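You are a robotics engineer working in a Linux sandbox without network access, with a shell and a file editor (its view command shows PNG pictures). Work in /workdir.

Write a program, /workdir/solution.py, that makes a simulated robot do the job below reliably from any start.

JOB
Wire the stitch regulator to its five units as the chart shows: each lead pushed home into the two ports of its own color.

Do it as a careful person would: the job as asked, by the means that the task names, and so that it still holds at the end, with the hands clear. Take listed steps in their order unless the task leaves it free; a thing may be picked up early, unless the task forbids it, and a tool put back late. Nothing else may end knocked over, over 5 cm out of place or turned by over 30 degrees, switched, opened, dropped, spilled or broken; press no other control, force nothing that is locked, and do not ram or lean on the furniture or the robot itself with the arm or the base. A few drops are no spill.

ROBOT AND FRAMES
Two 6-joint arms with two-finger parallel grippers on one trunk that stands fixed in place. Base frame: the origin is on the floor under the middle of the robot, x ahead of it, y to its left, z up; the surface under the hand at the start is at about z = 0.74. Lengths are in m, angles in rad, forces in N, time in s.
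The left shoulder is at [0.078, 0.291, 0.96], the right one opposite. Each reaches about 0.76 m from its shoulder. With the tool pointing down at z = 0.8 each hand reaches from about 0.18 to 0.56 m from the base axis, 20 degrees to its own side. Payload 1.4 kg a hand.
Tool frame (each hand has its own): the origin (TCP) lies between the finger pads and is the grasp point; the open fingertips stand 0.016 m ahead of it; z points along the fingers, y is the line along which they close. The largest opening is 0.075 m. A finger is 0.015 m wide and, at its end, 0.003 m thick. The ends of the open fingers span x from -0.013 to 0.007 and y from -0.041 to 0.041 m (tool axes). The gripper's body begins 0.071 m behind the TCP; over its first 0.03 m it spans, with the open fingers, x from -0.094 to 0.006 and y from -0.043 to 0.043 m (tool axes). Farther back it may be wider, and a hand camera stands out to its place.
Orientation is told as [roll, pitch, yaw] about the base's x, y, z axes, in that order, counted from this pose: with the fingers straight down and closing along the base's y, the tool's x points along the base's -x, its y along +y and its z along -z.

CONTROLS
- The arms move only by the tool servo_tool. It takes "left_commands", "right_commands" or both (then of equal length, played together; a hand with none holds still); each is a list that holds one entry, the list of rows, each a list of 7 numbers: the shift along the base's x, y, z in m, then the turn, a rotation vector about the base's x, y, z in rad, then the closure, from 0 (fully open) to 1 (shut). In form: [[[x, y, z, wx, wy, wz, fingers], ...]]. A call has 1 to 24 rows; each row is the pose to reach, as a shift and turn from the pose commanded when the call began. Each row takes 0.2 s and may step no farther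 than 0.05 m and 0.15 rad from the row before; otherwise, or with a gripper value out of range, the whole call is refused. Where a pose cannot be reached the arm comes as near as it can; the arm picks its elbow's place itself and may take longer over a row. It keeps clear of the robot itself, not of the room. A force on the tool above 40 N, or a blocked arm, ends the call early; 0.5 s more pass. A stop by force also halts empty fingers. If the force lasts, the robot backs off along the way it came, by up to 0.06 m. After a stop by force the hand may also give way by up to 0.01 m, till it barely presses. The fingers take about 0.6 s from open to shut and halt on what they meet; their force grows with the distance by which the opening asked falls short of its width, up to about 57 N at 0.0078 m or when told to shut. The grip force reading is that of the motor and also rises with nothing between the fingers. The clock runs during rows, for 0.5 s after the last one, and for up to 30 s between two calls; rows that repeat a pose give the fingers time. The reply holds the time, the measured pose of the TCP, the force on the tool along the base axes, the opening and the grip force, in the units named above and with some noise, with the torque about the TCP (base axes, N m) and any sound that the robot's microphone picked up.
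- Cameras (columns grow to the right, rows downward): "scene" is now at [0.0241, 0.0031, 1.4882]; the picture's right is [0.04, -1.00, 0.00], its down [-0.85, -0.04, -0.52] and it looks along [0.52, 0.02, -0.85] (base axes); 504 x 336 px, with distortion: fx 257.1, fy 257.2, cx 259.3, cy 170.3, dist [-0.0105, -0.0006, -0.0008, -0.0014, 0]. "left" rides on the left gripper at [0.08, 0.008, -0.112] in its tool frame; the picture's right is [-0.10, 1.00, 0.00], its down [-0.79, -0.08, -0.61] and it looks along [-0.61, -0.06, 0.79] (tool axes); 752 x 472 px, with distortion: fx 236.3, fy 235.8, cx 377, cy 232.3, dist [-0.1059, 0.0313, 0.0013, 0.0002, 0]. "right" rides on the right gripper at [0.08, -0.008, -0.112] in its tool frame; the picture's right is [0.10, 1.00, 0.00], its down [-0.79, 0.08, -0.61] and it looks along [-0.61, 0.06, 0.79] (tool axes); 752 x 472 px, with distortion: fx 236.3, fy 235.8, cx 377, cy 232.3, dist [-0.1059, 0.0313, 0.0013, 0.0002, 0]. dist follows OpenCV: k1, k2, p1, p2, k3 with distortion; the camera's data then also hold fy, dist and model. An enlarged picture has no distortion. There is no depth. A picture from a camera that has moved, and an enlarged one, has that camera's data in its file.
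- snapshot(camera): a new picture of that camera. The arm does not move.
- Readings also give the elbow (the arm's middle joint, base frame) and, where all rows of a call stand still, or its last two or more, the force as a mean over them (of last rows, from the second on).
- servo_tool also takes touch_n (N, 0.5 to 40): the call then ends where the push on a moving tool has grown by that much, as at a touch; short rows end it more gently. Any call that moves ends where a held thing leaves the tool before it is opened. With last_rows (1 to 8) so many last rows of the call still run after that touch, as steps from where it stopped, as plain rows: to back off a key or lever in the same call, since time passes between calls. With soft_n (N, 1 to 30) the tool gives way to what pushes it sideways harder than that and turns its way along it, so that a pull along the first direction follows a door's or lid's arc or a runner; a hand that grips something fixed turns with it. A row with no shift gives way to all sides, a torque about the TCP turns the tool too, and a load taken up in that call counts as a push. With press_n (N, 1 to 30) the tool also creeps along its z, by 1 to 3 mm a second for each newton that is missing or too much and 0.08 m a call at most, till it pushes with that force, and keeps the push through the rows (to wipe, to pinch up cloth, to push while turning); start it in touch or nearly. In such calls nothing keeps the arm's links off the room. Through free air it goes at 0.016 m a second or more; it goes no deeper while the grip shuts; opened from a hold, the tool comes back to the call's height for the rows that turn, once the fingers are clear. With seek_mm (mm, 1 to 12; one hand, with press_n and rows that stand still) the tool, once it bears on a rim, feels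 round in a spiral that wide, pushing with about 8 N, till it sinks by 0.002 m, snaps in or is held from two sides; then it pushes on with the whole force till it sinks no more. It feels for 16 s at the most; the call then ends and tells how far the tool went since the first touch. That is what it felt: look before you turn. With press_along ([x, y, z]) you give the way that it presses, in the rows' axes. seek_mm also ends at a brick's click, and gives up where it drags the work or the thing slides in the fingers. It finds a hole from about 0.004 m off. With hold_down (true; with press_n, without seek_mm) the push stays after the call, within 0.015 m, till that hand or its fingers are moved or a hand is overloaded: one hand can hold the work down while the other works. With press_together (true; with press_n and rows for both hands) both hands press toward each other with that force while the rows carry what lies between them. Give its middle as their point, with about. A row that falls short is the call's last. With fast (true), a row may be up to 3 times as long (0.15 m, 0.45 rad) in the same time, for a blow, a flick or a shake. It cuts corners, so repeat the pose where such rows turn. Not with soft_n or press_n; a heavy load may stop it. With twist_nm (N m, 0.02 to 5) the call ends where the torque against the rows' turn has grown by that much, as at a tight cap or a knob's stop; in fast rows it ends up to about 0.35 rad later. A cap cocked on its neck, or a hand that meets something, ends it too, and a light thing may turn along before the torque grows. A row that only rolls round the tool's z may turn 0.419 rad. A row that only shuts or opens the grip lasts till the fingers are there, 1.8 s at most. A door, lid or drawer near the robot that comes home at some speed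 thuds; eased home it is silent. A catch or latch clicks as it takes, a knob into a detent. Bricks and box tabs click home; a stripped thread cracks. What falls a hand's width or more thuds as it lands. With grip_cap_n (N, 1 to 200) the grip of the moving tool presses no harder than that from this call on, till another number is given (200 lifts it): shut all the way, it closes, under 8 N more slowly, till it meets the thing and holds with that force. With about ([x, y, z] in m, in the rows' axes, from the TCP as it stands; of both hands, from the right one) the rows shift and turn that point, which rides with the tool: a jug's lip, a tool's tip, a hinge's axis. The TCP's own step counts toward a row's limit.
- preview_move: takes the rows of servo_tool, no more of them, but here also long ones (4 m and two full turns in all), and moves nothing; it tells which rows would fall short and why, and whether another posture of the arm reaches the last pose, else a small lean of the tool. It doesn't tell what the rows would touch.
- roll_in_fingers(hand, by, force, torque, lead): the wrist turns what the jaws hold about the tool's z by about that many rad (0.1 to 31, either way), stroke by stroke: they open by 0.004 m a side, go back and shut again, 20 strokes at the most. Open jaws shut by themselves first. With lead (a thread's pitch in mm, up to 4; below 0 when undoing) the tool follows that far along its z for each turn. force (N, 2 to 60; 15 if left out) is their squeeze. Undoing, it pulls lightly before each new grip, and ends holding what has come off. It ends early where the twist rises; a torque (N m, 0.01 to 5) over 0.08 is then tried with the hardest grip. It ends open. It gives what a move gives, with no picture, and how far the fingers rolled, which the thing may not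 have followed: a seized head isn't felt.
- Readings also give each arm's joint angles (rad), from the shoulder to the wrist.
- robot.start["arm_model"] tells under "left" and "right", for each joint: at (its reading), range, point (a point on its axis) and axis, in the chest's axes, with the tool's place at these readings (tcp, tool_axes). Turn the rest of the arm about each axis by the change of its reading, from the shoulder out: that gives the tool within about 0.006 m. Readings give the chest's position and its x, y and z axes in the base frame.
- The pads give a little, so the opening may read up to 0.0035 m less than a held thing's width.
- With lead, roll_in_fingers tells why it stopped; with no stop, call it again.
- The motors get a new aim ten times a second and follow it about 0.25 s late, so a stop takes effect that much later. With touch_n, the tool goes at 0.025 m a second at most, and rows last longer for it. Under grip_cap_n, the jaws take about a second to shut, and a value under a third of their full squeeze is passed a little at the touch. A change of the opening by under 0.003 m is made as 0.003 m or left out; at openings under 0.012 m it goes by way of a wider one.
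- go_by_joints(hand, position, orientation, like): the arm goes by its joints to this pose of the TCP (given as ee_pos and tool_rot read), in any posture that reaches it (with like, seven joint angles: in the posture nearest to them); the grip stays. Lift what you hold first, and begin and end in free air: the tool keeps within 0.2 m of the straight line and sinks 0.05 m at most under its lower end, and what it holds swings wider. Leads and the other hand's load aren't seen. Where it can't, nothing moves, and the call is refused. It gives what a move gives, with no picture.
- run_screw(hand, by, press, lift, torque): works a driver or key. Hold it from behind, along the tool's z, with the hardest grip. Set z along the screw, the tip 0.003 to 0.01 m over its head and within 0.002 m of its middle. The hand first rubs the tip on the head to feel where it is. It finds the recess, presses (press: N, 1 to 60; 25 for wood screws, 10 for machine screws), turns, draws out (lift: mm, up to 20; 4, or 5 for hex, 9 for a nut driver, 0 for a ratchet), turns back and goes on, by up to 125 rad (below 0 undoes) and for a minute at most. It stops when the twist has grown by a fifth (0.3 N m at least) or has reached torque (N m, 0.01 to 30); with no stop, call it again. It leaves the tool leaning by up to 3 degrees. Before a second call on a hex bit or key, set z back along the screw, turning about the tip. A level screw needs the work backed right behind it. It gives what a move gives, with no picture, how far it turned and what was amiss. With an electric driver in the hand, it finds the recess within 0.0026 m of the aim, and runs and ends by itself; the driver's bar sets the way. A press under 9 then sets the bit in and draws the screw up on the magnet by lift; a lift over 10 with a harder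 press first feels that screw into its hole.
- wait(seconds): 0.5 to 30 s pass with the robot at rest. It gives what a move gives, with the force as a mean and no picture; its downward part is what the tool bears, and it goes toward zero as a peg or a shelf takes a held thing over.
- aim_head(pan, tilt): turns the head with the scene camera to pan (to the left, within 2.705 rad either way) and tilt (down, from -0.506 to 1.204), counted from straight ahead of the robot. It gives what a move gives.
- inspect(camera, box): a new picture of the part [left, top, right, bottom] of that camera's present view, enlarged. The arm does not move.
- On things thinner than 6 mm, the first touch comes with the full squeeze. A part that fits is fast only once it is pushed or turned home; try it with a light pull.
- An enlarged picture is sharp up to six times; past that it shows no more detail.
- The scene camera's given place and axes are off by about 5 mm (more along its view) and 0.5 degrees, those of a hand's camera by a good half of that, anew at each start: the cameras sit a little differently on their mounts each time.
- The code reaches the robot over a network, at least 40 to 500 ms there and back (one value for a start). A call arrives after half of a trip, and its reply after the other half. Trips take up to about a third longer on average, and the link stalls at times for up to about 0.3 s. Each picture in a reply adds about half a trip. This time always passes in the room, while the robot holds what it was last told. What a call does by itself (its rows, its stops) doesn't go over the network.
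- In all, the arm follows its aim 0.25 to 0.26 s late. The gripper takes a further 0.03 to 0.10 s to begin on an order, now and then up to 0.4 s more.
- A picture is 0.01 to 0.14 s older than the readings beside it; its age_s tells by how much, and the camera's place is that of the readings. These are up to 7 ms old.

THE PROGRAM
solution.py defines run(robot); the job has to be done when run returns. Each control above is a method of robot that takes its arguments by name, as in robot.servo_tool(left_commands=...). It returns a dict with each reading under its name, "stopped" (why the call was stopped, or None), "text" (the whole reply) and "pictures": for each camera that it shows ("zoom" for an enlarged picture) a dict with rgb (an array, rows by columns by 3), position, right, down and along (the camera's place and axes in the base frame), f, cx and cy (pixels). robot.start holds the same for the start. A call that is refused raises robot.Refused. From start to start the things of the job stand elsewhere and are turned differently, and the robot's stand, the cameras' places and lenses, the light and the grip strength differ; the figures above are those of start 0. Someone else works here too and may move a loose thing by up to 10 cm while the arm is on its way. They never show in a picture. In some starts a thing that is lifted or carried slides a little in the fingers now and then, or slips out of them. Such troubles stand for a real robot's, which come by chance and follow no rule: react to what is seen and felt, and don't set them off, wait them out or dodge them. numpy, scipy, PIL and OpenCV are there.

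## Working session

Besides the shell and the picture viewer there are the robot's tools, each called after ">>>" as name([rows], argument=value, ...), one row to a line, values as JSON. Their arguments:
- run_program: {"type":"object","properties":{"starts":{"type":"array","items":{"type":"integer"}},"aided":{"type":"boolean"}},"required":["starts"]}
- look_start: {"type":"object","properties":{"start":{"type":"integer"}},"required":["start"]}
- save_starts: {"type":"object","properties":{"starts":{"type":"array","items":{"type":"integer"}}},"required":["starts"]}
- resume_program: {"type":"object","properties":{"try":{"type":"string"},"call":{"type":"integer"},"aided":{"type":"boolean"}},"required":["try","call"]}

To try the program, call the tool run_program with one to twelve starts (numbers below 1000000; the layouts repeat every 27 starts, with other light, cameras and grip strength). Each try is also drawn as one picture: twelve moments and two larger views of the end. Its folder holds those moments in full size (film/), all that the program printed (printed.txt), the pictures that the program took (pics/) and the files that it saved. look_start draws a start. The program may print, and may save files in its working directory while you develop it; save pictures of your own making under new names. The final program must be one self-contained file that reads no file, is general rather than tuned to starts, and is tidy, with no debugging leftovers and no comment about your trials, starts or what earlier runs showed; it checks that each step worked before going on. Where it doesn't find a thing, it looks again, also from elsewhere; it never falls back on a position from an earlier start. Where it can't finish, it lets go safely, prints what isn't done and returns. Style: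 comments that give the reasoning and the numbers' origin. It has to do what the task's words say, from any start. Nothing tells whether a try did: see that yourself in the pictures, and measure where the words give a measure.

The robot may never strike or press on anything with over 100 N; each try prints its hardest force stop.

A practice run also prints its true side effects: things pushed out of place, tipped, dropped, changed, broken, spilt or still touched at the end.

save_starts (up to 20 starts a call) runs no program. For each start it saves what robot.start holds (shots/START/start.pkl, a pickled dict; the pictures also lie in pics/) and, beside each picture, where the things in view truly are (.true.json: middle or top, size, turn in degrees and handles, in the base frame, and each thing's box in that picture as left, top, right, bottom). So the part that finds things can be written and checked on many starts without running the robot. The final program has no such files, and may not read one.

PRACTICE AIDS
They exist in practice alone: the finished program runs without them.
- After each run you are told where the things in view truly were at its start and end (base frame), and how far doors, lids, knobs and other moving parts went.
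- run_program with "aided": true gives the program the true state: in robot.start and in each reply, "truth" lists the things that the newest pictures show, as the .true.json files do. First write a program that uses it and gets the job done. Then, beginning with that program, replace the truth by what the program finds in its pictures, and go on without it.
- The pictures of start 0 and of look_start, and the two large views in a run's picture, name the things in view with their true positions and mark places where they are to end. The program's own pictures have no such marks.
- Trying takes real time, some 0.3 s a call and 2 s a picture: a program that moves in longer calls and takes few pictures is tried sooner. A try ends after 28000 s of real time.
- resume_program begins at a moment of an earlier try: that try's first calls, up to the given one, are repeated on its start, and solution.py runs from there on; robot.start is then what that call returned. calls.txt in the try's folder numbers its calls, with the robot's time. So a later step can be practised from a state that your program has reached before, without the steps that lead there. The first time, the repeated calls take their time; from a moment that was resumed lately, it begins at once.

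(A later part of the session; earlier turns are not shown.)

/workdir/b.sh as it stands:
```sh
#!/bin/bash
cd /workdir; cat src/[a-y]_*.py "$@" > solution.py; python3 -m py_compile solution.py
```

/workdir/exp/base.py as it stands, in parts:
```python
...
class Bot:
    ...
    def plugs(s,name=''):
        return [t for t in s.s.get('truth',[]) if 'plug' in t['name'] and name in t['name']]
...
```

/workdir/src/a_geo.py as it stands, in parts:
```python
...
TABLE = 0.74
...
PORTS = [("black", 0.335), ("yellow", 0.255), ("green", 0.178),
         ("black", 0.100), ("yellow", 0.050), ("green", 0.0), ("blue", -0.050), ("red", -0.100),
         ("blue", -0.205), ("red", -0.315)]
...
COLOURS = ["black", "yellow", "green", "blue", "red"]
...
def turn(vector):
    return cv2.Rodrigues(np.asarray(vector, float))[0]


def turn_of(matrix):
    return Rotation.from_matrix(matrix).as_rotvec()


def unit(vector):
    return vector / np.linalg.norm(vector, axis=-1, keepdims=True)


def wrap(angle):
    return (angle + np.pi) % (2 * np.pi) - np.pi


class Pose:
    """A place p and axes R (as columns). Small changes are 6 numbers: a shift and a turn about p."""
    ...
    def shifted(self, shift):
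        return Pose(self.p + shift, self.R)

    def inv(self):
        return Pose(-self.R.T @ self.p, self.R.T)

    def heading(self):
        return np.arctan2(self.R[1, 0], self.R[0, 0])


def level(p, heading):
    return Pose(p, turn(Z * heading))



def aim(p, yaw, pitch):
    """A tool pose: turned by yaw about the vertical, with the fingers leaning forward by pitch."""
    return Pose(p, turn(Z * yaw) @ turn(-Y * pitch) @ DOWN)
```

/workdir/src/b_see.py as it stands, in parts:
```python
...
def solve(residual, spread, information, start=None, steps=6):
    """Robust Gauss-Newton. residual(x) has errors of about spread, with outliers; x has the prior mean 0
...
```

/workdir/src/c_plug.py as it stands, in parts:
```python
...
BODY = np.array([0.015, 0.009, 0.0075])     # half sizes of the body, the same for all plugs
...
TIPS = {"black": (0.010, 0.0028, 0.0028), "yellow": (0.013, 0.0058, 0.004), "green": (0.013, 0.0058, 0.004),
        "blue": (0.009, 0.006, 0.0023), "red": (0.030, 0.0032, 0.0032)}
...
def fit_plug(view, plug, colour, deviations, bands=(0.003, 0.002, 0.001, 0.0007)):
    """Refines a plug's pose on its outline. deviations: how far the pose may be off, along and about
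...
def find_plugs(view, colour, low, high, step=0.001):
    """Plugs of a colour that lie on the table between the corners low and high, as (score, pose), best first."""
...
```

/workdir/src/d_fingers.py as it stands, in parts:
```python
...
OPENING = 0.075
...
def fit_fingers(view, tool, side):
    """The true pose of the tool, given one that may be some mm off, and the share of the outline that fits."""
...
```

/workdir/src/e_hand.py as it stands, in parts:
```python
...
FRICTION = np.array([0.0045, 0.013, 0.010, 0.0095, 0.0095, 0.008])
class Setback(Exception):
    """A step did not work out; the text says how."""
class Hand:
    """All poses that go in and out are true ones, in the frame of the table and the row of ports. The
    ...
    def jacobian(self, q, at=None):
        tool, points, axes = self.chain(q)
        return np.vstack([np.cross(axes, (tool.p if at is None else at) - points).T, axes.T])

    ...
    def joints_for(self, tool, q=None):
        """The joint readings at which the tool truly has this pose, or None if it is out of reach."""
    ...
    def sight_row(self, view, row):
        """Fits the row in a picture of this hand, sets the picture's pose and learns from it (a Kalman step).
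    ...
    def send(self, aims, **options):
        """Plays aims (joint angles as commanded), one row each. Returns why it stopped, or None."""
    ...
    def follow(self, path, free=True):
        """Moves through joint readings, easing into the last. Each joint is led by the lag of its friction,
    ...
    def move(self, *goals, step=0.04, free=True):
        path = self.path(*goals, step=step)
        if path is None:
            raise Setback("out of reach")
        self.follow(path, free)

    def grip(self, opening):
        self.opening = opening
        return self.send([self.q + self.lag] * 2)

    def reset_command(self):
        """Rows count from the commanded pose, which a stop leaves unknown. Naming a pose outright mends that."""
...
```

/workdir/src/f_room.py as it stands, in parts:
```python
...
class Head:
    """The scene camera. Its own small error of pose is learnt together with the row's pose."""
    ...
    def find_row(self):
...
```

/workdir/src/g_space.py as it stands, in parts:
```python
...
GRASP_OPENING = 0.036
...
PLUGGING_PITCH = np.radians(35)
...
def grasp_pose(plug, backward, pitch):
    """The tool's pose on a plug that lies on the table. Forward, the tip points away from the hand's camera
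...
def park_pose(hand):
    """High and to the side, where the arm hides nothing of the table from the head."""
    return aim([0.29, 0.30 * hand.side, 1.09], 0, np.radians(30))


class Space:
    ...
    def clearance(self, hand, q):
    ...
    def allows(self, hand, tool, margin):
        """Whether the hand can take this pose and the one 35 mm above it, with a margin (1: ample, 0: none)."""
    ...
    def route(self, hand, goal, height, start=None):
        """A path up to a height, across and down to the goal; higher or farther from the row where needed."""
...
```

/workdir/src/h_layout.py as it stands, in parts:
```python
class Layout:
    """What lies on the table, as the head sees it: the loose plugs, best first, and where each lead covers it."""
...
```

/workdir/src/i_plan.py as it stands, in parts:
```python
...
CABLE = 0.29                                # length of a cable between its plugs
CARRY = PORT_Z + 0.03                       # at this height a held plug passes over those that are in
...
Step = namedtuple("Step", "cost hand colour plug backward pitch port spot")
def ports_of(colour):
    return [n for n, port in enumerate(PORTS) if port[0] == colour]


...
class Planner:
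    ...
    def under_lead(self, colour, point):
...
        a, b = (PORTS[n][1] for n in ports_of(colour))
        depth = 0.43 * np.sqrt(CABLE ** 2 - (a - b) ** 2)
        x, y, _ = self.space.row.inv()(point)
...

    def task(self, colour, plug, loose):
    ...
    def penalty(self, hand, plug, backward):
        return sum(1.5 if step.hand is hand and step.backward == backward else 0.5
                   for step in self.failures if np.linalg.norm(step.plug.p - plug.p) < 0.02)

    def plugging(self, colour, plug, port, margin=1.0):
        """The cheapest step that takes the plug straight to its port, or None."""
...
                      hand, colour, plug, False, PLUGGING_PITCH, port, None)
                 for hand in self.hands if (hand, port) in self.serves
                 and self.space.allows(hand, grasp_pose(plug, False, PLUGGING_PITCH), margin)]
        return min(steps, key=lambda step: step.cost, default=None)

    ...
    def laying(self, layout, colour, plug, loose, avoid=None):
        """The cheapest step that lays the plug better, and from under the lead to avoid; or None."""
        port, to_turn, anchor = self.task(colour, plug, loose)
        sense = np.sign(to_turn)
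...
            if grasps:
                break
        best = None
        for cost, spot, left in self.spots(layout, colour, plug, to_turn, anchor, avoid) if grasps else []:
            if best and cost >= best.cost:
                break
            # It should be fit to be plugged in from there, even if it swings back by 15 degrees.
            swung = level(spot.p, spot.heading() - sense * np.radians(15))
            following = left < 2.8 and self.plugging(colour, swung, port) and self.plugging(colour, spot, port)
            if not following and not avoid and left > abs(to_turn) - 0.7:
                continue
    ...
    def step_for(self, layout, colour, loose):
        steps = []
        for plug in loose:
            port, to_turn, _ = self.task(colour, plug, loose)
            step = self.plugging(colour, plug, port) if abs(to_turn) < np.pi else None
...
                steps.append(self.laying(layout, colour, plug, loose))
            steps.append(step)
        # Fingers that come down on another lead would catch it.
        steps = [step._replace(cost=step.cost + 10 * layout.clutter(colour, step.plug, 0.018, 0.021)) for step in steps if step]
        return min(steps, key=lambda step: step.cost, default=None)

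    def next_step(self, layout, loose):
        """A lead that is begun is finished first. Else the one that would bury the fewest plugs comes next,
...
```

```bash
cd /workdir && ls src && python3 - <<'E'
p='src/i_plan.py'; s=open(p).read()
s=s.replace('''        """Whether a point lies where a lead will hang between its ports: within half an ellipse."""
        a, b = (PORTS[n][1] for n in ports_of(colour))
        depth = 0.43 * np.sqrt(CABLE ** 2 - (a - b) ** 2)
        x, y, _ = self.space.row.inv()(point)
        return np.hypot((y - (a + b) / 2) / (abs(a - b) / 2 + 0.03), min(x + 0.04, 0) / (depth + 0.03)) < 1
''','''        """Whether a point lies where a lead will hang between its ports (half an ellipse), or so near
        that the fingers would not get by."""
        a, b = (PORTS[n][1] for n in ports_of(colour))
        depth = 0.43 * np.sqrt(CABLE ** 2 - (a - b) ** 2)
        x, y, _ = self.space.row.inv()(point)
        return np.hypot((y - (a + b) / 2) / (abs(a - b) / 2 + 0.045), min(x + 0.05, 0) / (depth + 0.015)) < 1
''')
s=s.replace('''        steps = [Step(self.serves[hand, port] + self.penalty(hand, plug, False),
                      hand, colour, plug, False, PLUGGING_PITCH, port, None)
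                 for hand in self.hands if (hand, port) in self.serves
                 and self.space.allows(hand, grasp_pose(plug, False, PLUGGING_PITCH), margin)]''','''        way = 3 * np.linalg.norm(self.space.port(port).p - plug.p)
        steps = [Step(self.serves[hand, port] + way + self.penalty(hand, plug, False),
                      hand, colour, plug, False, PLUGGING_PITCH, port, None)
                 for hand in self.hands if (hand, port) in self.serves
                 and self.space.allows(hand, grasp_pose(plug, False, PLUGGING_PITCH), margin)]''')
s=s.replace('''        grasps = [(self.penalty(hand, plug, backward), hand, backward, pitch)
                  for hand in self.hands for backward in (True, False) for pitch in np.radians([15, 25, 35, 3])
                  if self.space.allows(hand, grasp_pose(plug, backward, pitch), 1)]
''','''        for margin in (1, 0.3):
            grasps = [(self.penalty(hand, plug, backward) + 1 - margin, hand, backward, pitch)
                      for hand in self.hands for backward in (True, False) for pitch in np.radians([15, 25, 35, 3, 42])
                      if self.space.allows(hand, grasp_pose(plug, backward, pitch), margin)]
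            if grasps:
                break
''')
s=s.replace("if not step or step.cost > 1.5:","if not step or step.cost > 2:")
open(p,'w').write(s)
E
cat > src/j_skills.py <<'E'


# ---------------------------------------------------------------------------
# What a hand does
# ---------------------------------------------------------------------------
STIFFNESS = np.array([80, 80, 80, 10, 10, 10.0])    # of the joints, N m per rad, from their give under known pushes


class Worker:
    """Carries out steps with one hand."""

    def __init__(self, hand, space):
        self.hand, self.space, self.row = hand, space, space.row
        self.calibrated = False
        self.held = None                    # the pose of the plug in the tool's frame
        self.seen = None                    # the pose of the plug that was last seen from near

    def travel(self, goal, height=CARRY):
        path = self.space.route(self.hand, goal, height)
        if path is None:
            raise Setback("no free way")
        self.hand.follow(path)

    def calibrate(self):
        """The camera's seat on the hand from the fingers, then the arm's errors from views of the row."""
        hand = self.hand
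        hand.opening = OPENING
        for x, y, yaw in ((-0.19, 0.2, 0), (-0.17, 0.12, -25), (-0.20, 0.28, 20)):
            self.travel(aim(self.row([x, y * hand.side, 0.09]), np.radians(yaw) * hand.side, 0))
            hand.look()
            view = hand.look(hand.tool.p, 3)
            tool, share = fit_fingers(view, hand.tool, hand.side)
            note(hand.name, "fingers", d6(tool - hand.tool), round(share, 2))  #DBG
            if share > 0.6:
                hand.mount = tool.inv() @ view.pose
                break
        else:
            raise Setback("the fingers were not made out")
        sightings = 0
        for x, y, z, yaw, pitch in ((-0.12, 0.2, 0.06, 0, 25), (-0.07, 0.06, 0.045, -15, 30), (-0.08, 0.22, 0.045, 20, 15),
                                    (-0.09, 0.12, 0.05, 0, 35), (-0.10, 0.26, 0.05, -15, 30)):
            self.travel(aim(self.row([x, y * hand.side, z]), np.radians(yaw) * hand.side, np.radians(pitch)))
            sightings += self.sight()
            if sightings == 3:
                break
        if sightings < 2:
            raise Setback("the hand's camera did not find the ports")
        self.calibrated = True

    def sight(self):
        view = self.hand.look()
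        before = view.pose  #DBG
        fits = self.hand.sight_row(view, self.row)
        if fits is None or not self.calibrated: note("  sight", fits, d6(view.pose - before))  #DBG
        return fits is not None

    # --- taking and laying ---
    def see(self, colour, plug, reach):
        """A new look at a plug on the table, which may have been moved by up to reach."""
        view = self.hand.look(plug.p, 3 if reach > 0.01 else 4)
        guesses = [plug] if reach < 0.01 else [
            guess for _, guess in find_plugs(view, colour, plug.p[:2] - reach, plug.p[:2] + reach, 0.0007)[:2]]
        fits = [fit_plug(view, guess, colour, [0.005, 0.005, 0.003, 0.01, 0.01, 0.2]) for guess in guesses]
        fit, share, _ = max(fits, key=lambda item: item[1], default=(None, 0, None))
        if share < 0.6 and fit:
            # It may rest on a cable, tilted.
            fit, share, _ = max([(fit, share + 0.1, None), fit_plug(view, fit, colour, [0.004] * 3 + [0.15, 0.1, 0.1])],
                                key=lambda item: item[1])
        note("  see", colour, fit and fmt(self.row.inv() @ fit), round(share, 2), off_truth(fit, colour))  #DBG
        if share < 0.35:
            raise Setback("the plug is not where it was seen")
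        self.seen = fit
        return fit

    def take(self, step):
        hand, colour, plug = self.hand, step.colour, step.plug

        def grasp():
            pose = grasp_pose(level(plug.p, plug.heading()), step.backward, step.pitch)
            if abs(wrap(plug.heading() - step.plug.heading())) > 0.6 or not self.space.allows(hand, pose, 0):
                raise Setback("the plug lies otherwise than planned")
            return pose

        hand.opening = GRASP_OPENING
        self.travel(grasp().shifted(Z * 0.04), CARRY + 0.04)
        plug = self.see(colour, plug, 0.03)
        for _ in range(3):
            hand.move(grasp().shifted(Z * 0.016), step=0.015)
            plug = self.see(colour, plug, 0.005)
            hand.move(grasp(), step=0.008)
            plug = self.see(colour, plug, 0.005)
            miss = plug.R.T @ (hand.tool.p - grasp().p)
            note("  grasp miss", (miss * 1e3).round(1), hand.force)  #DBG
            if (np.abs(miss) < ([0.005, 0.005, 0.003] if step.port is None else [0.0025, 0.004, 0.002])).all():
                break
        else:
            raise Setback("the fingers did not get round the plug")
        # The pads centre and square the plug; its place along them and its pitch stay as seen.
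        seen, square = hand.tool.inv() @ plug, aim(np.zeros(3), np.pi * step.backward, 0)
        pitch = turn_of(seen.R @ square.R)[1]
        why = hand.grip(0)
        self.held = Pose(seen.p * [1, 0, 1], turn(Y * pitch) @ square.R.T)
        note("  width", hand.width, "held", fmt(self.held), "seen", fmt(seen))  #DBG
        if why or abs(hand.width + 0.001 - 2 * BODY[1]) > 0.0018:
            self.held = None
            raise Setback(why or "the fingers do not hold the plug alone and by its sides")

    def lay(self, spot):
        """The last stretch goes the way that the plug points, which draws the cable straight behind it."""
        goal = spot.shifted(Z * (self.seen.p[2] - spot.p[2] - 0.001)) @ self.held.inv()
        before = goal.shifted(0.012 * Z - 0.025 * spot.R[:, 0])
        self.travel(before if self.space.allows(self.hand, before, 0.3) else goal.shifted(0.012 * Z))
        self.hand.move(goal, step=0.01, free=False)
        self.let_go(Z * 0.05)

    def let_go(self, away):
        hand = self.hand
        hand.opening = GRASP_OPENING
        hand.send([hand.q] * 3)
        self.held = None
        hand.move(hand.tool.shifted(away), step=0.02, free=False)

    # --- plugging in ---
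    def check_hold(self, colour, pitch_doubt):
        """The plug may have slid or tipped in the fingers."""
        hand = self.hand
        view = hand.look(hand.tool(self.held.p), 5)
        doubts = [0.002, 0.001, 0.002, 0.01, pitch_doubt, 0.02]
        fit, share, _ = fit_plug(view, hand.tool @ self.held, colour, doubts)
        if share < 0.55:
            guesses = [Pose([x, 0, z], turn(Y * pitch)) for x, z, pitch in
                       ((0, -0.004, 0), (0, 0.004, 0), (0.006, 0, 0), (-0.006, 0, 0), (0, 0, 0.25), (0, 0, -0.25))]
            fit, share, _ = max([(fit, share + 0.1, None)] + [
                fit_plug(view, hand.tool @ self.held @ guess, colour, [0.004, 0.001, 0.004, 0.01, 0.15, 0.02])
                for guess in guesses], key=lambda item: item[1])
        note("  hold", d6((self.held.inv() @ hand.tool.inv() @ fit) - level([0, 0, 0], 0)), round(share, 2), hand.width)  #DBG
        if share > 0.35:
            self.held = hand.tool.inv() @ fit

    def plug_in(self, colour, number):
        hand, port, length = self.hand, self.space.port(number), TIPS[colour][0]
        tip = level([BODY[0] + length, 0, 0], 0)

        def tool_at(depth, y=0.0, z=0.0):
            return port @ level([depth, y, z], 0) @ (self.held @ tip).inv()

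        def where(tag):
            """The tip's place in the port's frame, by a new picture."""
            self.sight()
            note("  " + tag, fmt(port.inv() @ hand.tool @ self.held @ tip), hand.force, hand.heard, tip_truth(colour, port))  #DBG
            return (port.inv() @ hand.tool @ self.held @ tip).p

        def press(depth, loads):
            """Rows that lean on the plug with forces (N) and torques (N m) along the port's axes. Each joint is
            sent beyond its place by just what gives that load, so the soft arm keeps the plug straight."""
            q = hand.joints_for(tool_at(depth), hand.q)
            J = hand.jacobian(q, (tool_at(depth) @ self.held @ tip).p)
            give = J.T @ block_diag(port.R, port.R) / STIFFNESS[:, None]
            advance = np.linalg.solve(J, np.r_[port.R[:, 0], 0, 0, 0])
            lead = FRICTION * np.tanh(advance / 0.5)
            return hand.send([q + lead + give[:, :len(load)] @ load for load in loads])

        hand.move(hand.tool.shifted(Z * 0.03), step=0.015, free=False)
        self.check_hold(colour, 0.05)
        if self.space.clearance(hand, hand.joints_for(tool_at(length))) < -0.001:
            raise Setback("the plug sits too deep in the fingers")
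        self.travel(tool_at(-0.028, 0, 0.008))
        self.sight()
        for attempt in range(3):
            hand.move(tool_at(-0.014), step=0.008)
            self.check_hold(colour, 0.01)
            where("at 14")
            hand.move(tool_at(-0.004), step=0.005)
            where("at 4")
            hand.move(tool_at(0.004), step=0.002, free=False)
            place = where("in")
            for side in (1.5, 2.5):
                if place[0] < 0.0015:
                    way = -unit(place[1:]) * side
                    press(0, [[1, 0, 0], [2, 0, 0], [2, *way * 0.6], [2, *way], [2, *way], [2, *way], [3, 0, 0], [4, 0, 0]])
                    place = where("slid")
            for start in (-1, 1):
                if place[0] < 0.0015:
                    press(0, [[2.5, 3 * np.sin(t * np.pi / 4), start * (0.5 - t / 22)] for t in range(22)] + [[4, 0, 0]])
                    place = where("scrubbed")
            if place[0] >= 0.0015:
                break
            press(0, [[1, 0, 0], [0, 0, 0]])
            hand.move(tool_at(-0.026), step=0.01, free=False)
            self.sight()
        else:
            raise Setback("the tip did not find the port")
        for force in (8, 14, 20, 25, 25, 29, 29):
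            ramp = [[f, 0, 0] for f in np.linspace(3, force, int(force / 4.5) + 2)]
            wiggle = [[force, 0, 0, 0, 0.25 * a, 0.25 * b] for a, b in ((1, 0), (0, 1), (-1, 0), (0, -1), (1, 0))]
            why = press(min(place[0] + 0.006, length), ramp[1:] + wiggle + ramp[-2::-1])
            snapped = "snap" in hand.heard or "click" in hand.heard
            place = where(f"push {force}")
            if snapped and not why:
                break
        else:
            raise Setback("the plug did not snap home")
        self.space.filled.add(number)
        hand.send([hand.q + 0.3 * hand.lag, hand.q])
        self.let_go(Z * 0.045 - port.R[:, 0] * 0.015)
        where_ = tip_truth(colour, port); note("  released", where_)  #DBG

    def do(self, step):
        if not self.calibrated:
            self.calibrate()
        self.take(step)
        if step.port is None:
            self.lay(step.spot)
        else:
            self.plug_in(step.colour, step.port)

    def withdraw(self):
        """From wherever a step ended: lays down what is held, lets go and parks."""
        hand = self.hand
        if self.held and hand.width > 0.008:
            plug = hand.tool @ self.held
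            place = self.row.inv()(plug.p)
            if place[0] > -0.09 and abs(wrap(plug.heading() - self.row.heading())) < 0.5:
                hand.move(hand.tool.shifted(self.row.R[:, 0] * (-0.09 - place[0])), step=0.015, free=False)
            hand.move(hand.tool.shifted(Z * (TABLE + BODY[2] - plug.p[2])), step=0.015, free=False)
        if hand.opening < GRASP_OPENING:
            self.let_go(Z * 0.05)
        self.travel(park_pose(hand), CARRY + 0.05)
        if not hand.command_known:
            hand.reset_command()
E
cat > src/k_run.py <<'E'


# ---------------------------------------------------------------------------
# The job
# ---------------------------------------------------------------------------
def run(robot):
    hands = [Hand(robot, name, robot.start["arm_model"][name]) for name in ("left", "right")]
    for hand in hands:
        hand.move(park_pose(hand))
        hand.reset_command()
    robot.aim_head(pan=0, tilt=0.95)
    head = Head(robot)
    row = head.find_row()
    note("row", fmt(row))  #DBG
    space = Space(row)
    workers = {hand: Worker(hand, space) for hand in hands}
    planner = Planner(hands, space)
    near = []
    for _ in range(STEPS):
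        if len(space.filled) == len(PORTS):
            break
        layout = Layout(head, row)
        loose = {}
        for colour in COLOURS:
            count = len(set(ports_of(colour)) - space.filled)
            loose[colour] = [next((seen for seen in near[::-1] if np.linalg.norm(seen.p - plug.p) < 0.008
                                   and abs(wrap(seen.heading() - plug.heading())) < 0.3), plug)
                             for _, plug in layout.plugs[colour][:count]]
        note_layout(row, layout, loose)  #DBG
        step = planner.next_step(layout, loose)
        if step is None:
            break
        note_step(row, step, locals())  #DBG
        worker = workers[step.hand]
        worker.seen = None
        try:
            worker.do(step)
            near = []
        except Setback as setback:
            note("SETBACK", setback)  #DBG
            planner.failures.append(step)
            near += [worker.seen] if worker.seen else []
        try:
            worker.withdraw()
        except Setback as setback:
            note("SETBACK in withdraw", setback)  #DBG
            worker.withdraw()
    print("filled", sorted(space.filled))
E
cat > exp/dbg.py <<'E'


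import pickle, time
np.set_printoptions(precision=4,suppress=True,linewidth=200)
STEPS=40
class Spy:
    def __init__(s,r): s.r=r; s.start=r.start; s.Refused=r.Refused; s.n=0; s.log=[]; s.truth=r.start.get('truth',[]); s.np=0; s.clock=0; s.moves=[]; s.pics=[]
    def __getattr__(s,name):
        def f(**k):
            r=getattr(s.r,name)(**k); s.n+=1; s.clock=r.get('clock',s.clock)
            s.log.append((s.n,name,k,{a:b for a,b in r.items() if a!='pictures'}))
            if r.get('truth'): s.truth=r['truth']
            ex=[l for l in r['text'].split('\n') if l.strip() and not l.startswith(('left_','right_','chest','head','clock','left joints','right joints','stops so far','heard','stopped in'))]
            if name not in('snapshot','inspect') and (r['stopped'] or ex): note('  !',name,r['stopped'],ex)
            return r
        return f
SPY=None; OUT=None
def note(*a):
    line=f"{SPY.n} "+' '.join(str(x) for x in a)
    OUT.write(line+'\n'); OUT.flush()
    if 'SETBACK' in line or 'ERROR' in line: print(line[:150])
def fmt(P): return f"{(P.p*1e3).round(1)} {np.degrees(Rotation.from_matrix(P.R).as_euler('xyz')).round(1)}"
def f2(P): return f"({P.p[0]*1e3:.0f},{P.p[1]*1e3:.0f} {np.degrees(P.heading())%360:.0f})"
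def d6(d): return f"{(d[:3]*1e3).round(1)} {np.degrees(d[3:]).round(1)}"
def truth_of(p,colour):
    T=[t for t in SPY.truth if t['name']==colour+' plug']
    return min(T,key=lambda t:np.linalg.norm(p-t['centre'])) if T else None
def off_truth(fit,colour):
    t=fit and truth_of(fit.p,colour)
    return f"err {((fit.p-t['centre'])*1e3).round()} {np.degrees(wrap(fit.heading()-np.radians(t['yaw']+90))):.0f}" if t else ''
def tip_truth(colour,port):
    t=truth_of(port.p,colour)
    return f"true {((port.inv()(t['centre'])+X*(BODY[0]+TIPS[colour][0]))*1e3).round()} {t['yaw']} {t['tilt']}" if t else ''
def trace(hand,start,path,way): SPY.moves.append((SPY.n,hand.name,start,np.array(path),way,hand.q,hand.lead.copy()))
def note_layout(row,layout,loose):
    note('LAYOUT t=%.0f'%SPY.clock,' '.join(c[:3]+':'+''.join(f2(row.inv()@p)+'%.1f'%s for s,p in layout.plugs[c][:len(loose[c])+1]) for c in COLOURS if layout.plugs[c]))
def note_step(row,s,L):
    note('STEP %.1f'%s.cost,s.hand.name,s.colour,f2(row.inv()@s.plug),'B' if s.backward else 'A',round(np.degrees(s.pitch)),'->',s.port if s.spot is None else f2(row.inv()@s.spot))
_look=Hand.look
def look(self,*a,**k):
    v=_look(self,*a,**k); SPY.pics.append((SPY.n,self.name,v.pose.p,v.pose.R,self.tool.p,self.tool.R,v.balance)); return v
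Hand.look=look
_hlook=Head.look
def hlook(self,*a,**k):
    v=_hlook(self,*a,**k); SPY.pics.append((SPY.n,'head',v.pose.p,v.pose.R,None,None,v.balance)); return v
Head.look=hlook
_run=run
def run(robot):
    global SPY,OUT
    SPY=Spy(robot); OUT=open('notes.txt','w')
    try: _run(SPY)
    except Exception:
        import traceback; note('ERROR',traceback.format_exc()); print(traceback.format_exc()[-600:])
    finally: pickle.dump((SPY.log,SPY.pics,SPY.moves),open('log.pkl','wb')); OUT.close(); print('calls',SPY.n,'clock',SPY.clock)
E
echo 'STEPS=8' > /tmp/x.py; ./b.sh exp/dbg.py /tmp/x.py; python3 an13.py | grep -E "none|steps"
```

```text
a_geo.py
b_see.py
c_plug.py
d_fingers.py
e_hand.py
f_room.py
g_space.py
h_layout.py
i_plan.py
  none {}
  steps 20
  none {}
  steps 20
  none {}
  steps 20
  none {}
  steps 21
  none {}
  steps 20
  none {}
  steps 20
  none {}
  steps 20
```

>>> run_program(starts=[0,1,3,4], aided=true)

```text
start 0: the program ran to its end; ended at 250 s after 146 calls; force stops 0; side effects: none; picture: runs/020_start0/film.png
truly, at the start (base frame, m): black lead middle [0.439, 0.34, 0.743]; black plug middle [0.357, 0.412, 0.747], turned 72.0 degrees; black plug middle [0.33, 0.332, 0.747], turned 72.0 degrees; yellow lead middle [0.517, 0.195, 0.743]; yellow plug middle [0.426, 0.207, 0.747], turned 121.0 degrees; yellow plug middle [0.47, 0.135, 0.747], turned 121.0 degrees; green lead middle [0.534, 0.041, 0.754]; green plug middle [0.492, 0.065, 0.747], turned 84.0 degrees; green plug middle [0.484, -0.018, 0.747], turned 84.0 degrees; blue lead middle [0.423, -0.13, 0.743]; blue plug middle [0.334, -0.068, 0.747], turned 78.0 degrees; blue plug middle [0.316, -0.15, 0.747], turned 78.0 degrees; red lead middle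 [0.494, -0.267, 0.743]; red plug middle [0.389, -0.3, 0.747], turned 126.0 degrees; red plug middle [0.439, -0.368, 0.747], turned 126.0 degrees
truly, at the end (base frame, m): black lead middle [0.439, 0.34, 0.743]; black plug middle [0.357, 0.412, 0.747], turned 72.0 degrees; black plug middle [0.33, 0.332, 0.747], turned 72.0 degrees; yellow lead middle [0.5, 0.179, 0.743]; yellow plug middle [0.453, 0.328, 0.748], turned 18.0 degrees; yellow plug middle [0.438, 0.121, 0.747], turned 99.0 degrees; green lead middle [0.453, 0.078, 0.755]; green plug middle [0.367, 0.116, 0.747], turned 51.0 degrees; green plug middle [0.47, -0.014, 0.747], turned 144.0 degrees; blue lead middle [0.423, -0.129, 0.743]; blue plug middle [0.334, -0.068, 0.747], turned 78.0 degrees; blue plug middle [0.316, -0.149, 0.747], turned 79.0 degrees; red lead middle [0.485, -0.21, 0.744]; red plug middle [0.388, -0.131, 0.747], turned 70.0 degrees; red plug middle [0.4, -0.333, 0.747], turned 145.0 degrees
filled []
calls 146 clock 249.6

start 1: the program ran to its end; ended at 182 s after 144 calls; force stops 0; side effects: none; picture: runs/020_start1/film.png
truly, at the start (base frame, m): black lead middle [0.478, 0.405, 0.743]; black plug middle [0.427, 0.458, 0.747], turned 79.0 degrees; black plug middle [0.411, 0.375, 0.747], turned 79.0 degrees; yellow lead middle [0.469, 0.252, 0.743]; yellow plug middle [0.383, 0.304, 0.747], turned 112.0 degrees; yellow plug middle [0.414, 0.226, 0.747], turned 112.0 degrees; green lead middle [0.386, 0.155, 0.743]; green plug middle [0.276, 0.133, 0.747], turned 127.0 degrees; green plug middle [0.326, 0.066, 0.747], turned 127.0 degrees; blue lead middle [0.479, -0.029, 0.743]; blue plug middle [0.407, 0.015, 0.747], turned 121.0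 degrees; blue plug middle [0.451, -0.056, 0.747], turned 121.0 degrees; red lead middle [0.493, -0.217, 0.744]; red plug middle [0.439, -0.21, 0.747], turned 96.0 degrees; red plug middle [0.448, -0.294, 0.747], turned 96.0 degrees
truly, at the end (base frame, m): black lead middle [0.478, 0.405, 0.743]; black plug middle [0.427, 0.458, 0.747], turned 79.0 degrees; black plug middle [0.411, 0.375, 0.747], turned 79.0 degrees; yellow lead middle [0.469, 0.252, 0.743]; yellow plug middle [0.383, 0.304, 0.747], turned 112.0 degrees; yellow plug middle [0.414, 0.226, 0.747], turned 112.0 degrees; green lead middle [0.386, 0.155, 0.743]; green plug middle [0.276, 0.133, 0.747], turned 127.0 degrees; green plug middle [0.326, 0.066, 0.747], turned 127.0 degrees; blue lead middle [0.415, -0.021, 0.756]; blue plug middle [0.273, 0.041, 0.747], turned 87.0 degrees; blue plug middle [0.479, -0.105, 0.782], turned -90.0 degrees; red lead middle [0.493, -0.217, 0.744]; red plug middle [0.439, -0.21, 0.747], turned 96.0 degrees; red plug middle [0.448, -0.294, 0.747], turned 96.0 degrees
116 SETBACK out of reach
126 SETBACK out of reach
134 SETBACK out of reach
142 SETBACK out of reach
filled [8]
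calls 144 clock 182.0

start 3: the program ran to its end; ended at 284 s after 206 calls; force stops 0; side effects: none; picture: runs/020_start3/film.png
truly, at the start (base frame, m): black lead middle [0.438, 0.276, 0.743]; black plug middle [0.344, 0.331, 0.747], turned 84.0 degrees; black plug middle [0.334, 0.248, 0.747], turned 82.0 degrees; yellow lead middle [0.476, 0.113, 0.743]; yellow plug middle [0.395, 0.152, 0.747], turned 113.0 degrees; yellow plug middle [0.428, 0.075, 0.747], turned 113.0 degrees; green lead middle [0.474, -0.055, 0.743]; green plug middle [0.402, -0.033, 0.747], turned 110.0 degrees; green plug middle [0.43, -0.112, 0.747], turned 110.0 degrees; blue lead middle [0.444, -0.205, 0.743]; blue plug middle [0.342, -0.182, 0.747], turned 102.0 degrees; blue plug middle [0.36, -0.264, 0.747], turned 102.0 degrees; red lead middle [0.447, -0.34, 0.743]; red plug middle [0.333, -0.331, 0.747], turned 120.0 degrees; red plug middle [0.376, -0.404, 0.747], turned 120.0 degrees; wiring chart middle [0.731, -0.133, 0.873], turned -96.0 degrees
truly, at the end (base frame, m): black lead middle [0.438, 0.276, 0.743]; black plug middle [0.344, 0.331, 0.747], turned 84.0 degrees; black plug middle [0.334, 0.247, 0.747], turned 81.0 degrees; yellow lead middle [0.436, 0.094, 0.758]; yellow plug middle [0.481, 0.204, 0.782], turned -88.0 degrees; yellow plug middle [0.481, 0.0, 0.782], turned -90.0 degrees; green lead middle [0.426, 0.055, 0.751]; green plug middle [0.415, -0.073, 0.749], turned -171.0 degrees; green plug middle [0.481, 0.128, 0.782], turned -90.0 degrees; blue lead middle [0.444, -0.205, 0.743]; blue plug middle [0.342, -0.182, 0.747], turned 102.0 degrees; blue plug middle [0.36, -0.264, 0.747], turned 102.0 degrees; red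 lead middle [0.447, -0.34, 0.743]; red plug middle [0.333, -0.331, 0.747], turned 120.0 degrees; red plug middle [0.376, -0.404, 0.747], turned 120.0 degrees; quilting thread cone middle [0.425, 0.5, 0.79], turned -90.0 degrees
filled [1, 2, 4]
calls 206 clock 284.4

start 4: the program ran to its end; ended at 272 s after 197 calls; force stops 0; side effects: none; picture: runs/020_start4/film.png
truly, at the start (base frame, m): black lead middle [0.489, 0.351, 0.743]; black plug middle [0.399, 0.405, 0.747], turned 79.0 degrees; black plug middle [0.384, 0.322, 0.747], turned 79.0 degrees; yellow lead middle [0.523, 0.144, 0.744]; yellow plug middle [0.481, 0.143, 0.747], turned 73.0 degrees; yellow plug middle [0.457, 0.063, 0.747], turned 73.0 degrees; green lead middle [0.479, 0.055, 0.743]; green plug middle [0.366, 0.079, 0.747], turned 115.0 degrees; green plug middle [0.402, 0.004, 0.747], turned 115.0 degrees; blue lead middle [0.499, -0.112, 0.743]; blue plug middle [0.415, -0.081, 0.747], turned 80.0 degrees; blue plug middle [0.401, -0.164, 0.747], turned 80.0 degrees; red lead middle [0.446, -0.263, 0.743]; red plug middle [0.344, -0.211, 0.747], turned 85.0 degrees; red plug middle [0.337, -0.295, 0.747], turned 85.0 degrees
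truly, at the end (base frame, m): black lead middle [0.489, 0.351, 0.743]; black plug middle [0.399, 0.405, 0.747], turned 79.0 degrees; black plug middle [0.384, 0.322, 0.747], turned 79.0 degrees; yellow lead middle [0.494, 0.201, 0.768]; yellow plug middle [0.531, 0.305, 0.782], turned -90.0 degrees; yellow plug middle [0.531, 0.1, 0.782], turned -91.0 degrees; green lead middle [0.462, 0.231, 0.751]; green plug middle [0.383, 0.106, 0.747], turned 167.0 degrees; green plug middle [0.531, 0.228, 0.782], turned -90.0 degrees; blue lead middle [0.452, -0.093, 0.743]; blue plug middle [0.331, -0.036, 0.747], turned 59.0 degrees; blue plug middle [0.4, -0.165, 0.747], turned 81.0 degrees; red lead middle [0.446, -0.263, 0.743]; red plug middle [0.344, -0.211, 0.747], turned 85.0 degrees; red plug middle [0.337, -0.295, 0.747], turned 85.0 degrees
filled [1, 2, 4]
calls 197 clock 271.9
```

```bash
cd /workdir; cut -c1-210 runs/020_start3/notes.txt
```

```text
8 row [485.8 -56.6 782. ] [0.  0.  0.1]
11 LAYOUT t=7 bla:(-150,381 175)1.6(-161,298 176)1.5(-292,-226 270)1.0 yel:(-65,126 203)1.9(-98,203 203)1.8 gre:(-91,18 199)1.8(-63,-61 199)1.8 blu:(-135,-215 192)1.9(-153,-133 191)1.9 red:(-110,-349 211)1.9(-1
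11 STEP 3.7 left yellow (-98,203 203) B 15 -> (-77,327 75)
14 left fingers [-3.  -3.   4.7] [ 0.1 -0.  -0.1] 0.7
16   sight [ 4 10 16  1 15 12 13 11 16  8] [-1.  -9.3  7.2] [ 3.2 -2.8 -2.4]
18   sight [ 0 16 16  8 16 16  6 15 16  0] [ 1.9  1.4 -0.2] [ 0.1 -0.2  0.1]
20   sight [ 0 16  5 11 16 16  7  0  0  0] [-2.7 -0.8 -3.1] [-0.2 -0.7 -0.5]
22   see yellow [-98.8 201.3 -34. ] [  -0.4   -0.2 -157.4] 1.0 err [-8. -7.  1.] -0
24   see yellow [-98.2 200.9 -34.2] [  -0.4   -0.3 -157.5] 1.0 err [-8. -8.  1.] -0
26   see yellow [-98.3 200.5 -34.2] [  -0.3   -0.4 -157.5] 0.9 err [-8. -8.  1.] -0
26   grasp miss [ 0.7 -0.5  0.5] [0.  0.2 0.6]
27   width 0.017 held [ 0.9 -0.  12.9] [180.   15.2   0. ] seen [ 0.9 -0.5 12.9] [179.9  15.2  -0.2]
35 LAYOUT t=43 bla:(-150,381 176)1.6(-161,298 176)1.5(-292,-227 270)1.0 yel:(-80,314 112)1.9(-66,127 208)1.8(-65,275 292)0.4 gre:(-91,18 198)1.8(-63,-61 199)1.8 blu:(-135,-215 192)1.9(-153,-133 191)1.9 red:(-11
35 STEP 4.2 right green (-63,-61 199) B 25 -> (-212,-65 225)
38 right fingers [-1.   1.3  1.7] [-0.  -0.   0.1] 0.78
40   sight [ 1  0  5  0 11 11 15  8 16 16] [ -5.2 -10.6   3.7] [-1.1 -5.   3.3]
42   sight [ 0  0  7  1  7 16 16 12 16  1] [ 2.3 -1.6  0.8] [-0.3  0.7  0.2]
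44   sight [ 0  0  0  0  5 16 16 16 16  4] [-1.   0.2 -1.4] [-0.  -0.3  0.3]
46   see green [-64.7 -59.9 -33.1] [   0.4   -0.1 -160.2] 0.97 err [-9. -5.  2.] -0
48   see green [-63.3 -59.7 -33.5] [   0.2   -0.1 -160.5] 0.98 err [-7. -4.  1.] -0
50   see green [-62.9 -60.1 -33.3] [   0.2    0.  -160.7] 0.95 err [-7. -5.  2.] -1
50   grasp miss [ 0.9 -0.4 -0.2] [-0.5  0.5  1.4]
51   width 0.017 held [ 0.2 -0.  13.1] [180.   24.8   0. ] seen [ 0.2 -0.4 13.1] [-179.7   24.8    0. ]
59 LAYOUT t=75 bla:(-161,298 176)1.5(-150,381 176)1.5(-292,-225 270)1.0 yel:(-80,314 112)1.9(-66,127 208)1.9(-18,135 117)0.7 gre:(-203,-59 201)1.9(-119,23 170)1.8 blu:(-135,-215 192)1.9(-153,-133 191)1.9 red:(-
59 STEP 4.5 right yellow (-66,127 208) B 25 -> (-159,67 240)
61   see yellow [-67.7 127.5 -32. ] [   0.2   -0.  -152.5] 0.97 err [-9. -5.  3.] 1
63   see yellow [-67.  127.6 -32.2] [   0.3    0.  -152.7] 1.0 err [-8. -5.  3.] 0
65   see yellow [-66.2 127.8 -32.4] [   0.     0.3 -152.9] 0.97 err [-8. -5.  3.] 0
65   grasp miss [ 0.  -0.3  1. ] [0.3 0.4 0.9]
66   width 0.017 held [ 1.5 -0.  13.8] [180.  25.   0.] seen [ 1.5 -0.4 13.8] [-179.6   25.     0.6]
74 LAYOUT t=98 bla:(-150,381 175)1.6(-161,298 176)1.5(-292,-225 270)1.0 yel:(-155,73 245)1.9(-81,302 105)1.9 gre:(-203,-59 201)1.9(-119,23 170)1.8 blu:(-135,-215 192)1.9(-153,-133 191)1.9 red:(-110,-349 211)1.9
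74 STEP 2.2 left yellow (-155,73 245) A 35 -> 4
76   see yellow [-156.9   68.6  -31.7] [  -0.5   -0.8 -115.7] 0.99 err [-10.  -9.   3.] -1
78   see yellow [-156.2   68.1  -32.3] [  -0.2   -0.7 -115.3] 0.93 err [ -9. -10.   3.] -0
80   see yellow [-156.6   67.8  -32.1] [  -0.3   -0.7 -115.8] 0.97 err [-10. -10.   3.] -1
80   grasp miss [-0.5 -0.7 -0. ] [-1.5  0.1  1.4]
81   width 0.017 held [-5.4  0.  17.9] [180. -34. 180.] seen [-5.4  0.7 17.9] [ 179.8  -34.  -179.6]
83   hold [ 4.4 -0.9 -0.3] [-0.2 -1.9 -1.1] 0.85 0.017
87   hold [1.5 0.1 0.3] [-0.5 -0.4  0.4] 0.72 0.017
88   at 14 [-14.5  -3.2   0.1] [-0.5 -0.5  0.2] [-2.1  1.4  0.1]  true [-10.   4.   1.] -90.0 88
90   at 4 [-4.8 -0.3  0.2] [-0.2  0.1 -0.2] [-2.4  2.3  0.4]  true [0. 7. 2.] -90.0 88
92   in [ 3.3  0.5 -0.1] [ 0.2  0.3 -0.1] [-3.5  3.9 -0.4]  true [8. 8. 2.] -90.0 87
94   push 8 [6.1 1.2 1.1] [ 0.9  0.6 -0.5] [-1.1 -1.2  1. ]  true [10.  9.  3.] -91.0 87
96   push 14 [ 9.3 -0.6 -0.5] [ 0.3  0.6 -0.4] [-7.8  4.8  0.3]  true [14.  7.  1.] -90.0 87
98   push 20 [15.1 -0.4 -0.5] [-0.3 -0.   0. ] [-3.5 -0.1 -0.1]  true [19.  7.  1.] -90.0 88
100   push 25 [19.1 -0.5 -0.4] [-0.3 -0.9  0.1] [-1.7 -0.4 -0.7] snap true [23.  7.  1.] -90.0 88
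103   released true [23.  7.  1.] -90.0 88
107 LAYOUT t=146 bla:(-150,381 176)1.5(-161,298 176)1.5(-292,-225 270)0.9 yel:(-81,302 106)1.9(-41,137 277)0.4 gre:(-203,-59 201)1.9(-119,23 170)1.8 blu:(-135,-215 192)1.9(-153,-133 191)1.9 red:(-110,-349 211)1
107 STEP 4.0 left yellow (-81,302 106) B 15 -> (-80,230 60)
109   see yellow [-82.  299.6 -33.8] [  0.1   0.  105.8] 1.0 err [-10. -10.   1.] -0
111   see yellow [-81.6 299.7 -33.6] [ -0.1   0.1 106. ] 1.0 err [ -9. -10.   1.] 0
113   see yellow [-80.9 300.9 -34.1] [ -0.4   0.1 106.4] 1.0 err [-9. -9.  1.] 0
113   grasp miss [0.2 2.3 0.9] [-0.7  0.   2.2]
114   width 0.017 held [ 1.6  0.  13. ] [180.   14.9   0. ] seen [ 1.6  2.4 13. ] [179.2  14.9  -0.3]
122 LAYOUT t=170 bla:(-150,381 176)1.6(-161,297 173)1.5(-292,-225 270)1.0 yel:(-79,231 61)1.9(-22,88 46)0.8 gre:(-203,-59 201)1.9(-119,23 170)1.8 blu:(-135,-215 192)1.9(-153,-133 191)1.9 red:(-153,-277 210)1.9(
122 STEP 0.8 left yellow (-79,231 61) A 35 -> 1
124   see yellow [-79.5 229.8 -32.7] [ 0.6  0.1 59.9] 0.94 err [-10.  -8.   0.] 1
126   see yellow [-79.6 229.  -32.3] [ 0.5  0.9 59.4] 0.9 err [-10.  -9.   1.] 1
128   see yellow [-77.5 230.9 -32.9] [ 0.2  3.3 59.2] 0.95 err [-8. -7.  0.] 0
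128   grasp miss [-2.7  2.5  0.8] [-0.2  1.   0.8]
130   see yellow [-78.8 231.  -31.4] [ 0.2  4.3 59.4] 1.0 err [-9. -7.  2.] 1
132   see yellow [-77.6 232.2 -32.6] [-0.5  4.5 59.3] 0.93 err [-8. -5.  0.] 0
132   grasp miss [-1.9  1.2  1. ] [-0.1 -1.2  2.1]
133   width 0.0173 held [-5.8 -0.  19.7] [180.  -39.4 180. ] seen [-5.8 -1.2 19.7] [ 179.4  -39.4 -179.9]
135   hold [ 0.2 -0.7  1.3] [-0.7 -0.9 -1.1] 0.82 0.017
139   hold [-0.7 -0.1  0.2] [ 0.6  0.2 -0.5] 0.88 0.017
140   at 14 [-17.8   0.9  -3.4] [ 0.8  0.5 -0.6] [-1.5  0.2  1.2]  true [-8.  9. -3.] -88.0 88
142   at 4 [-4.  -0.6  0. ] [-0.   0.1  0.1] [-3.   0.1  0.1]  true [6. 7. 1.] -87.0 89
144   in [ 1.9 -0.6  0.1] [-0.  -0.1  0.1] [-3.   0.1  0.5]  true [12.  7.  0.] -87.0 89
146   push 8 [ 8.6 -1.7  0.2] [-0.3 -0.1 -0.5] [-2.5 -0.8  2.2]  true [19.  6.  1.] -88.0 89
148   push 14 [14.  -1.6  0.1] [-0.5 -0.3 -0.5] [-5.6 -0.2  2.6] snap true [24.  6.  0.] -88.0 89
151   released true [24.  6.  0.] -88.0 89
155 LAYOUT t=208 bla:(-150,381 176)1.6(-161,297 173)1.5(-292,-225 270)1.0 gre:(-203,-59 201)1.9(-119,23 170)1.8 blu:(-135,-215 192)1.9(-153,-133 191)1.9 red:(-110,-349 211)1.9(-153,-277 210)1.9
155 STEP 1.8 left green (-203,-59 201) A 35 -> 2
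158   see green [-208.   -63.2  -31.5] [  -0.7   -0.8 -158. ] 0.96 err [-12. -10.   3.] 0
160   see green [-207.7  -63.9  -30.7] [  -1.1   -1.5 -158.3] 1.0 err [-12. -11.   4.] -0
162   see green [-208.7  -63.8  -31.1] [  -1.1   -1.8 -158.3] 0.9 err [-13. -11.   4.] -0
162   grasp miss [-0.5  0.7  2.7] [0.4 0.7 0.1]
164   see green [-208.2  -62.9  -30.1] [  -1.2   -2.  -158.2] 0.96 err [-12. -10.   5.] -0
166   see green [-206.4  -62.2  -31.3] [  -0.7   -1.8 -157.6] 0.81 err [-11.  -9.   4.] 0
166   grasp miss [ 2.1 -2.   1. ] [-0.7  1.1  1.5]
167   width 0.017 held [-2.5  0.  17.4] [180.  -33.4 180. ] seen [-2.5  2.3 17.4] [-179.7  -33.4  179.1]
169   hold [-0.9 -0.2  0.7] [ 0.7  0.  -0.6] 0.78 0.017
174   hold [-2.8  0.2  1.8] [ 0.3 -0.9 -0.9] 0.61 0.017
175   at 14 [-16.5  -1.1   2.3] [ 0.3 -1.  -0.8] [-3.2  0.9  0.8]  true [-5.  6.  1.] -90.0 89
177   at 4 [-4.7 -1.2 -0.4] [ 0.2 -0.2 -0.1] [-2.3  1.1  0.8]  true [ 7.  6. -2.] -90.0 89
179   in [ 0.4 -0.6  0.3] [-0.1  0.3  0. ] [-3.7  0.6  1.7]  true [12.  6. -1.] -90.0 88
181   slid [ 0.6 -0.6  0.4] [-0.1  0.3 -0.1] [-5.3  0.3  2.6]  true [12.  6. -1.] -90.0 88
183   slid [ 2.  -0.2  1.7] [-0.   0.1 -0.3] [-7.1  1.   0.2]  true [14.  7.  1.] -90.0 89
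185   push 8 [ 6.5 -0.3  1.7] [ 0.1  0.2 -0.3] [-3.  -1.1  1.8]  true [18.  7.  1.] -90.0 89
187   push 14 [11.9 -0.3  1.6] [ 0.4  0.3 -0.6] [-9.1  0.9  2.9] snap true [23.  7.  0.] -90.0 89
190   released true [23.  7.  0.] -90.0 89
194 LAYOUT t=260 bla:(-161,297 173)1.5(-150,381 177)1.5(-292,509 90)0.9 gre:(-76,90 222)1.9 blu:(-135,-215 192)1.9(-153,-133 191)1.9 red:(-110,-349 211)1.9(-153,-277 210)1.9
194 STEP 4.0 right green (-76,90 222) B 15 -> (-80,-32 300)
196   see green [-76.2  92.6 -32.7] [   0.5   -0.3 -136.2] 1.0 err [-9. -3.  2.] 1
198   see green [-75.7  93.  -33.1] [   0.4   -0.2 -136.5] 1.0 err [-8. -3.  2.] 1
200   see green [-75.2  92.6 -32.9] [   0.1   -0.1 -137.2] 0.9 err [-8. -3.  2.] -0
200   grasp miss [0.4 0.3 0.2] [-0.6 -1.4  1.8]
201   width 0.017 held [ 1.1  0.  12.5] [180.   14.9   0. ] seen [ 1.1  0.3 12.5] [-179.8   14.9    0.6]
```

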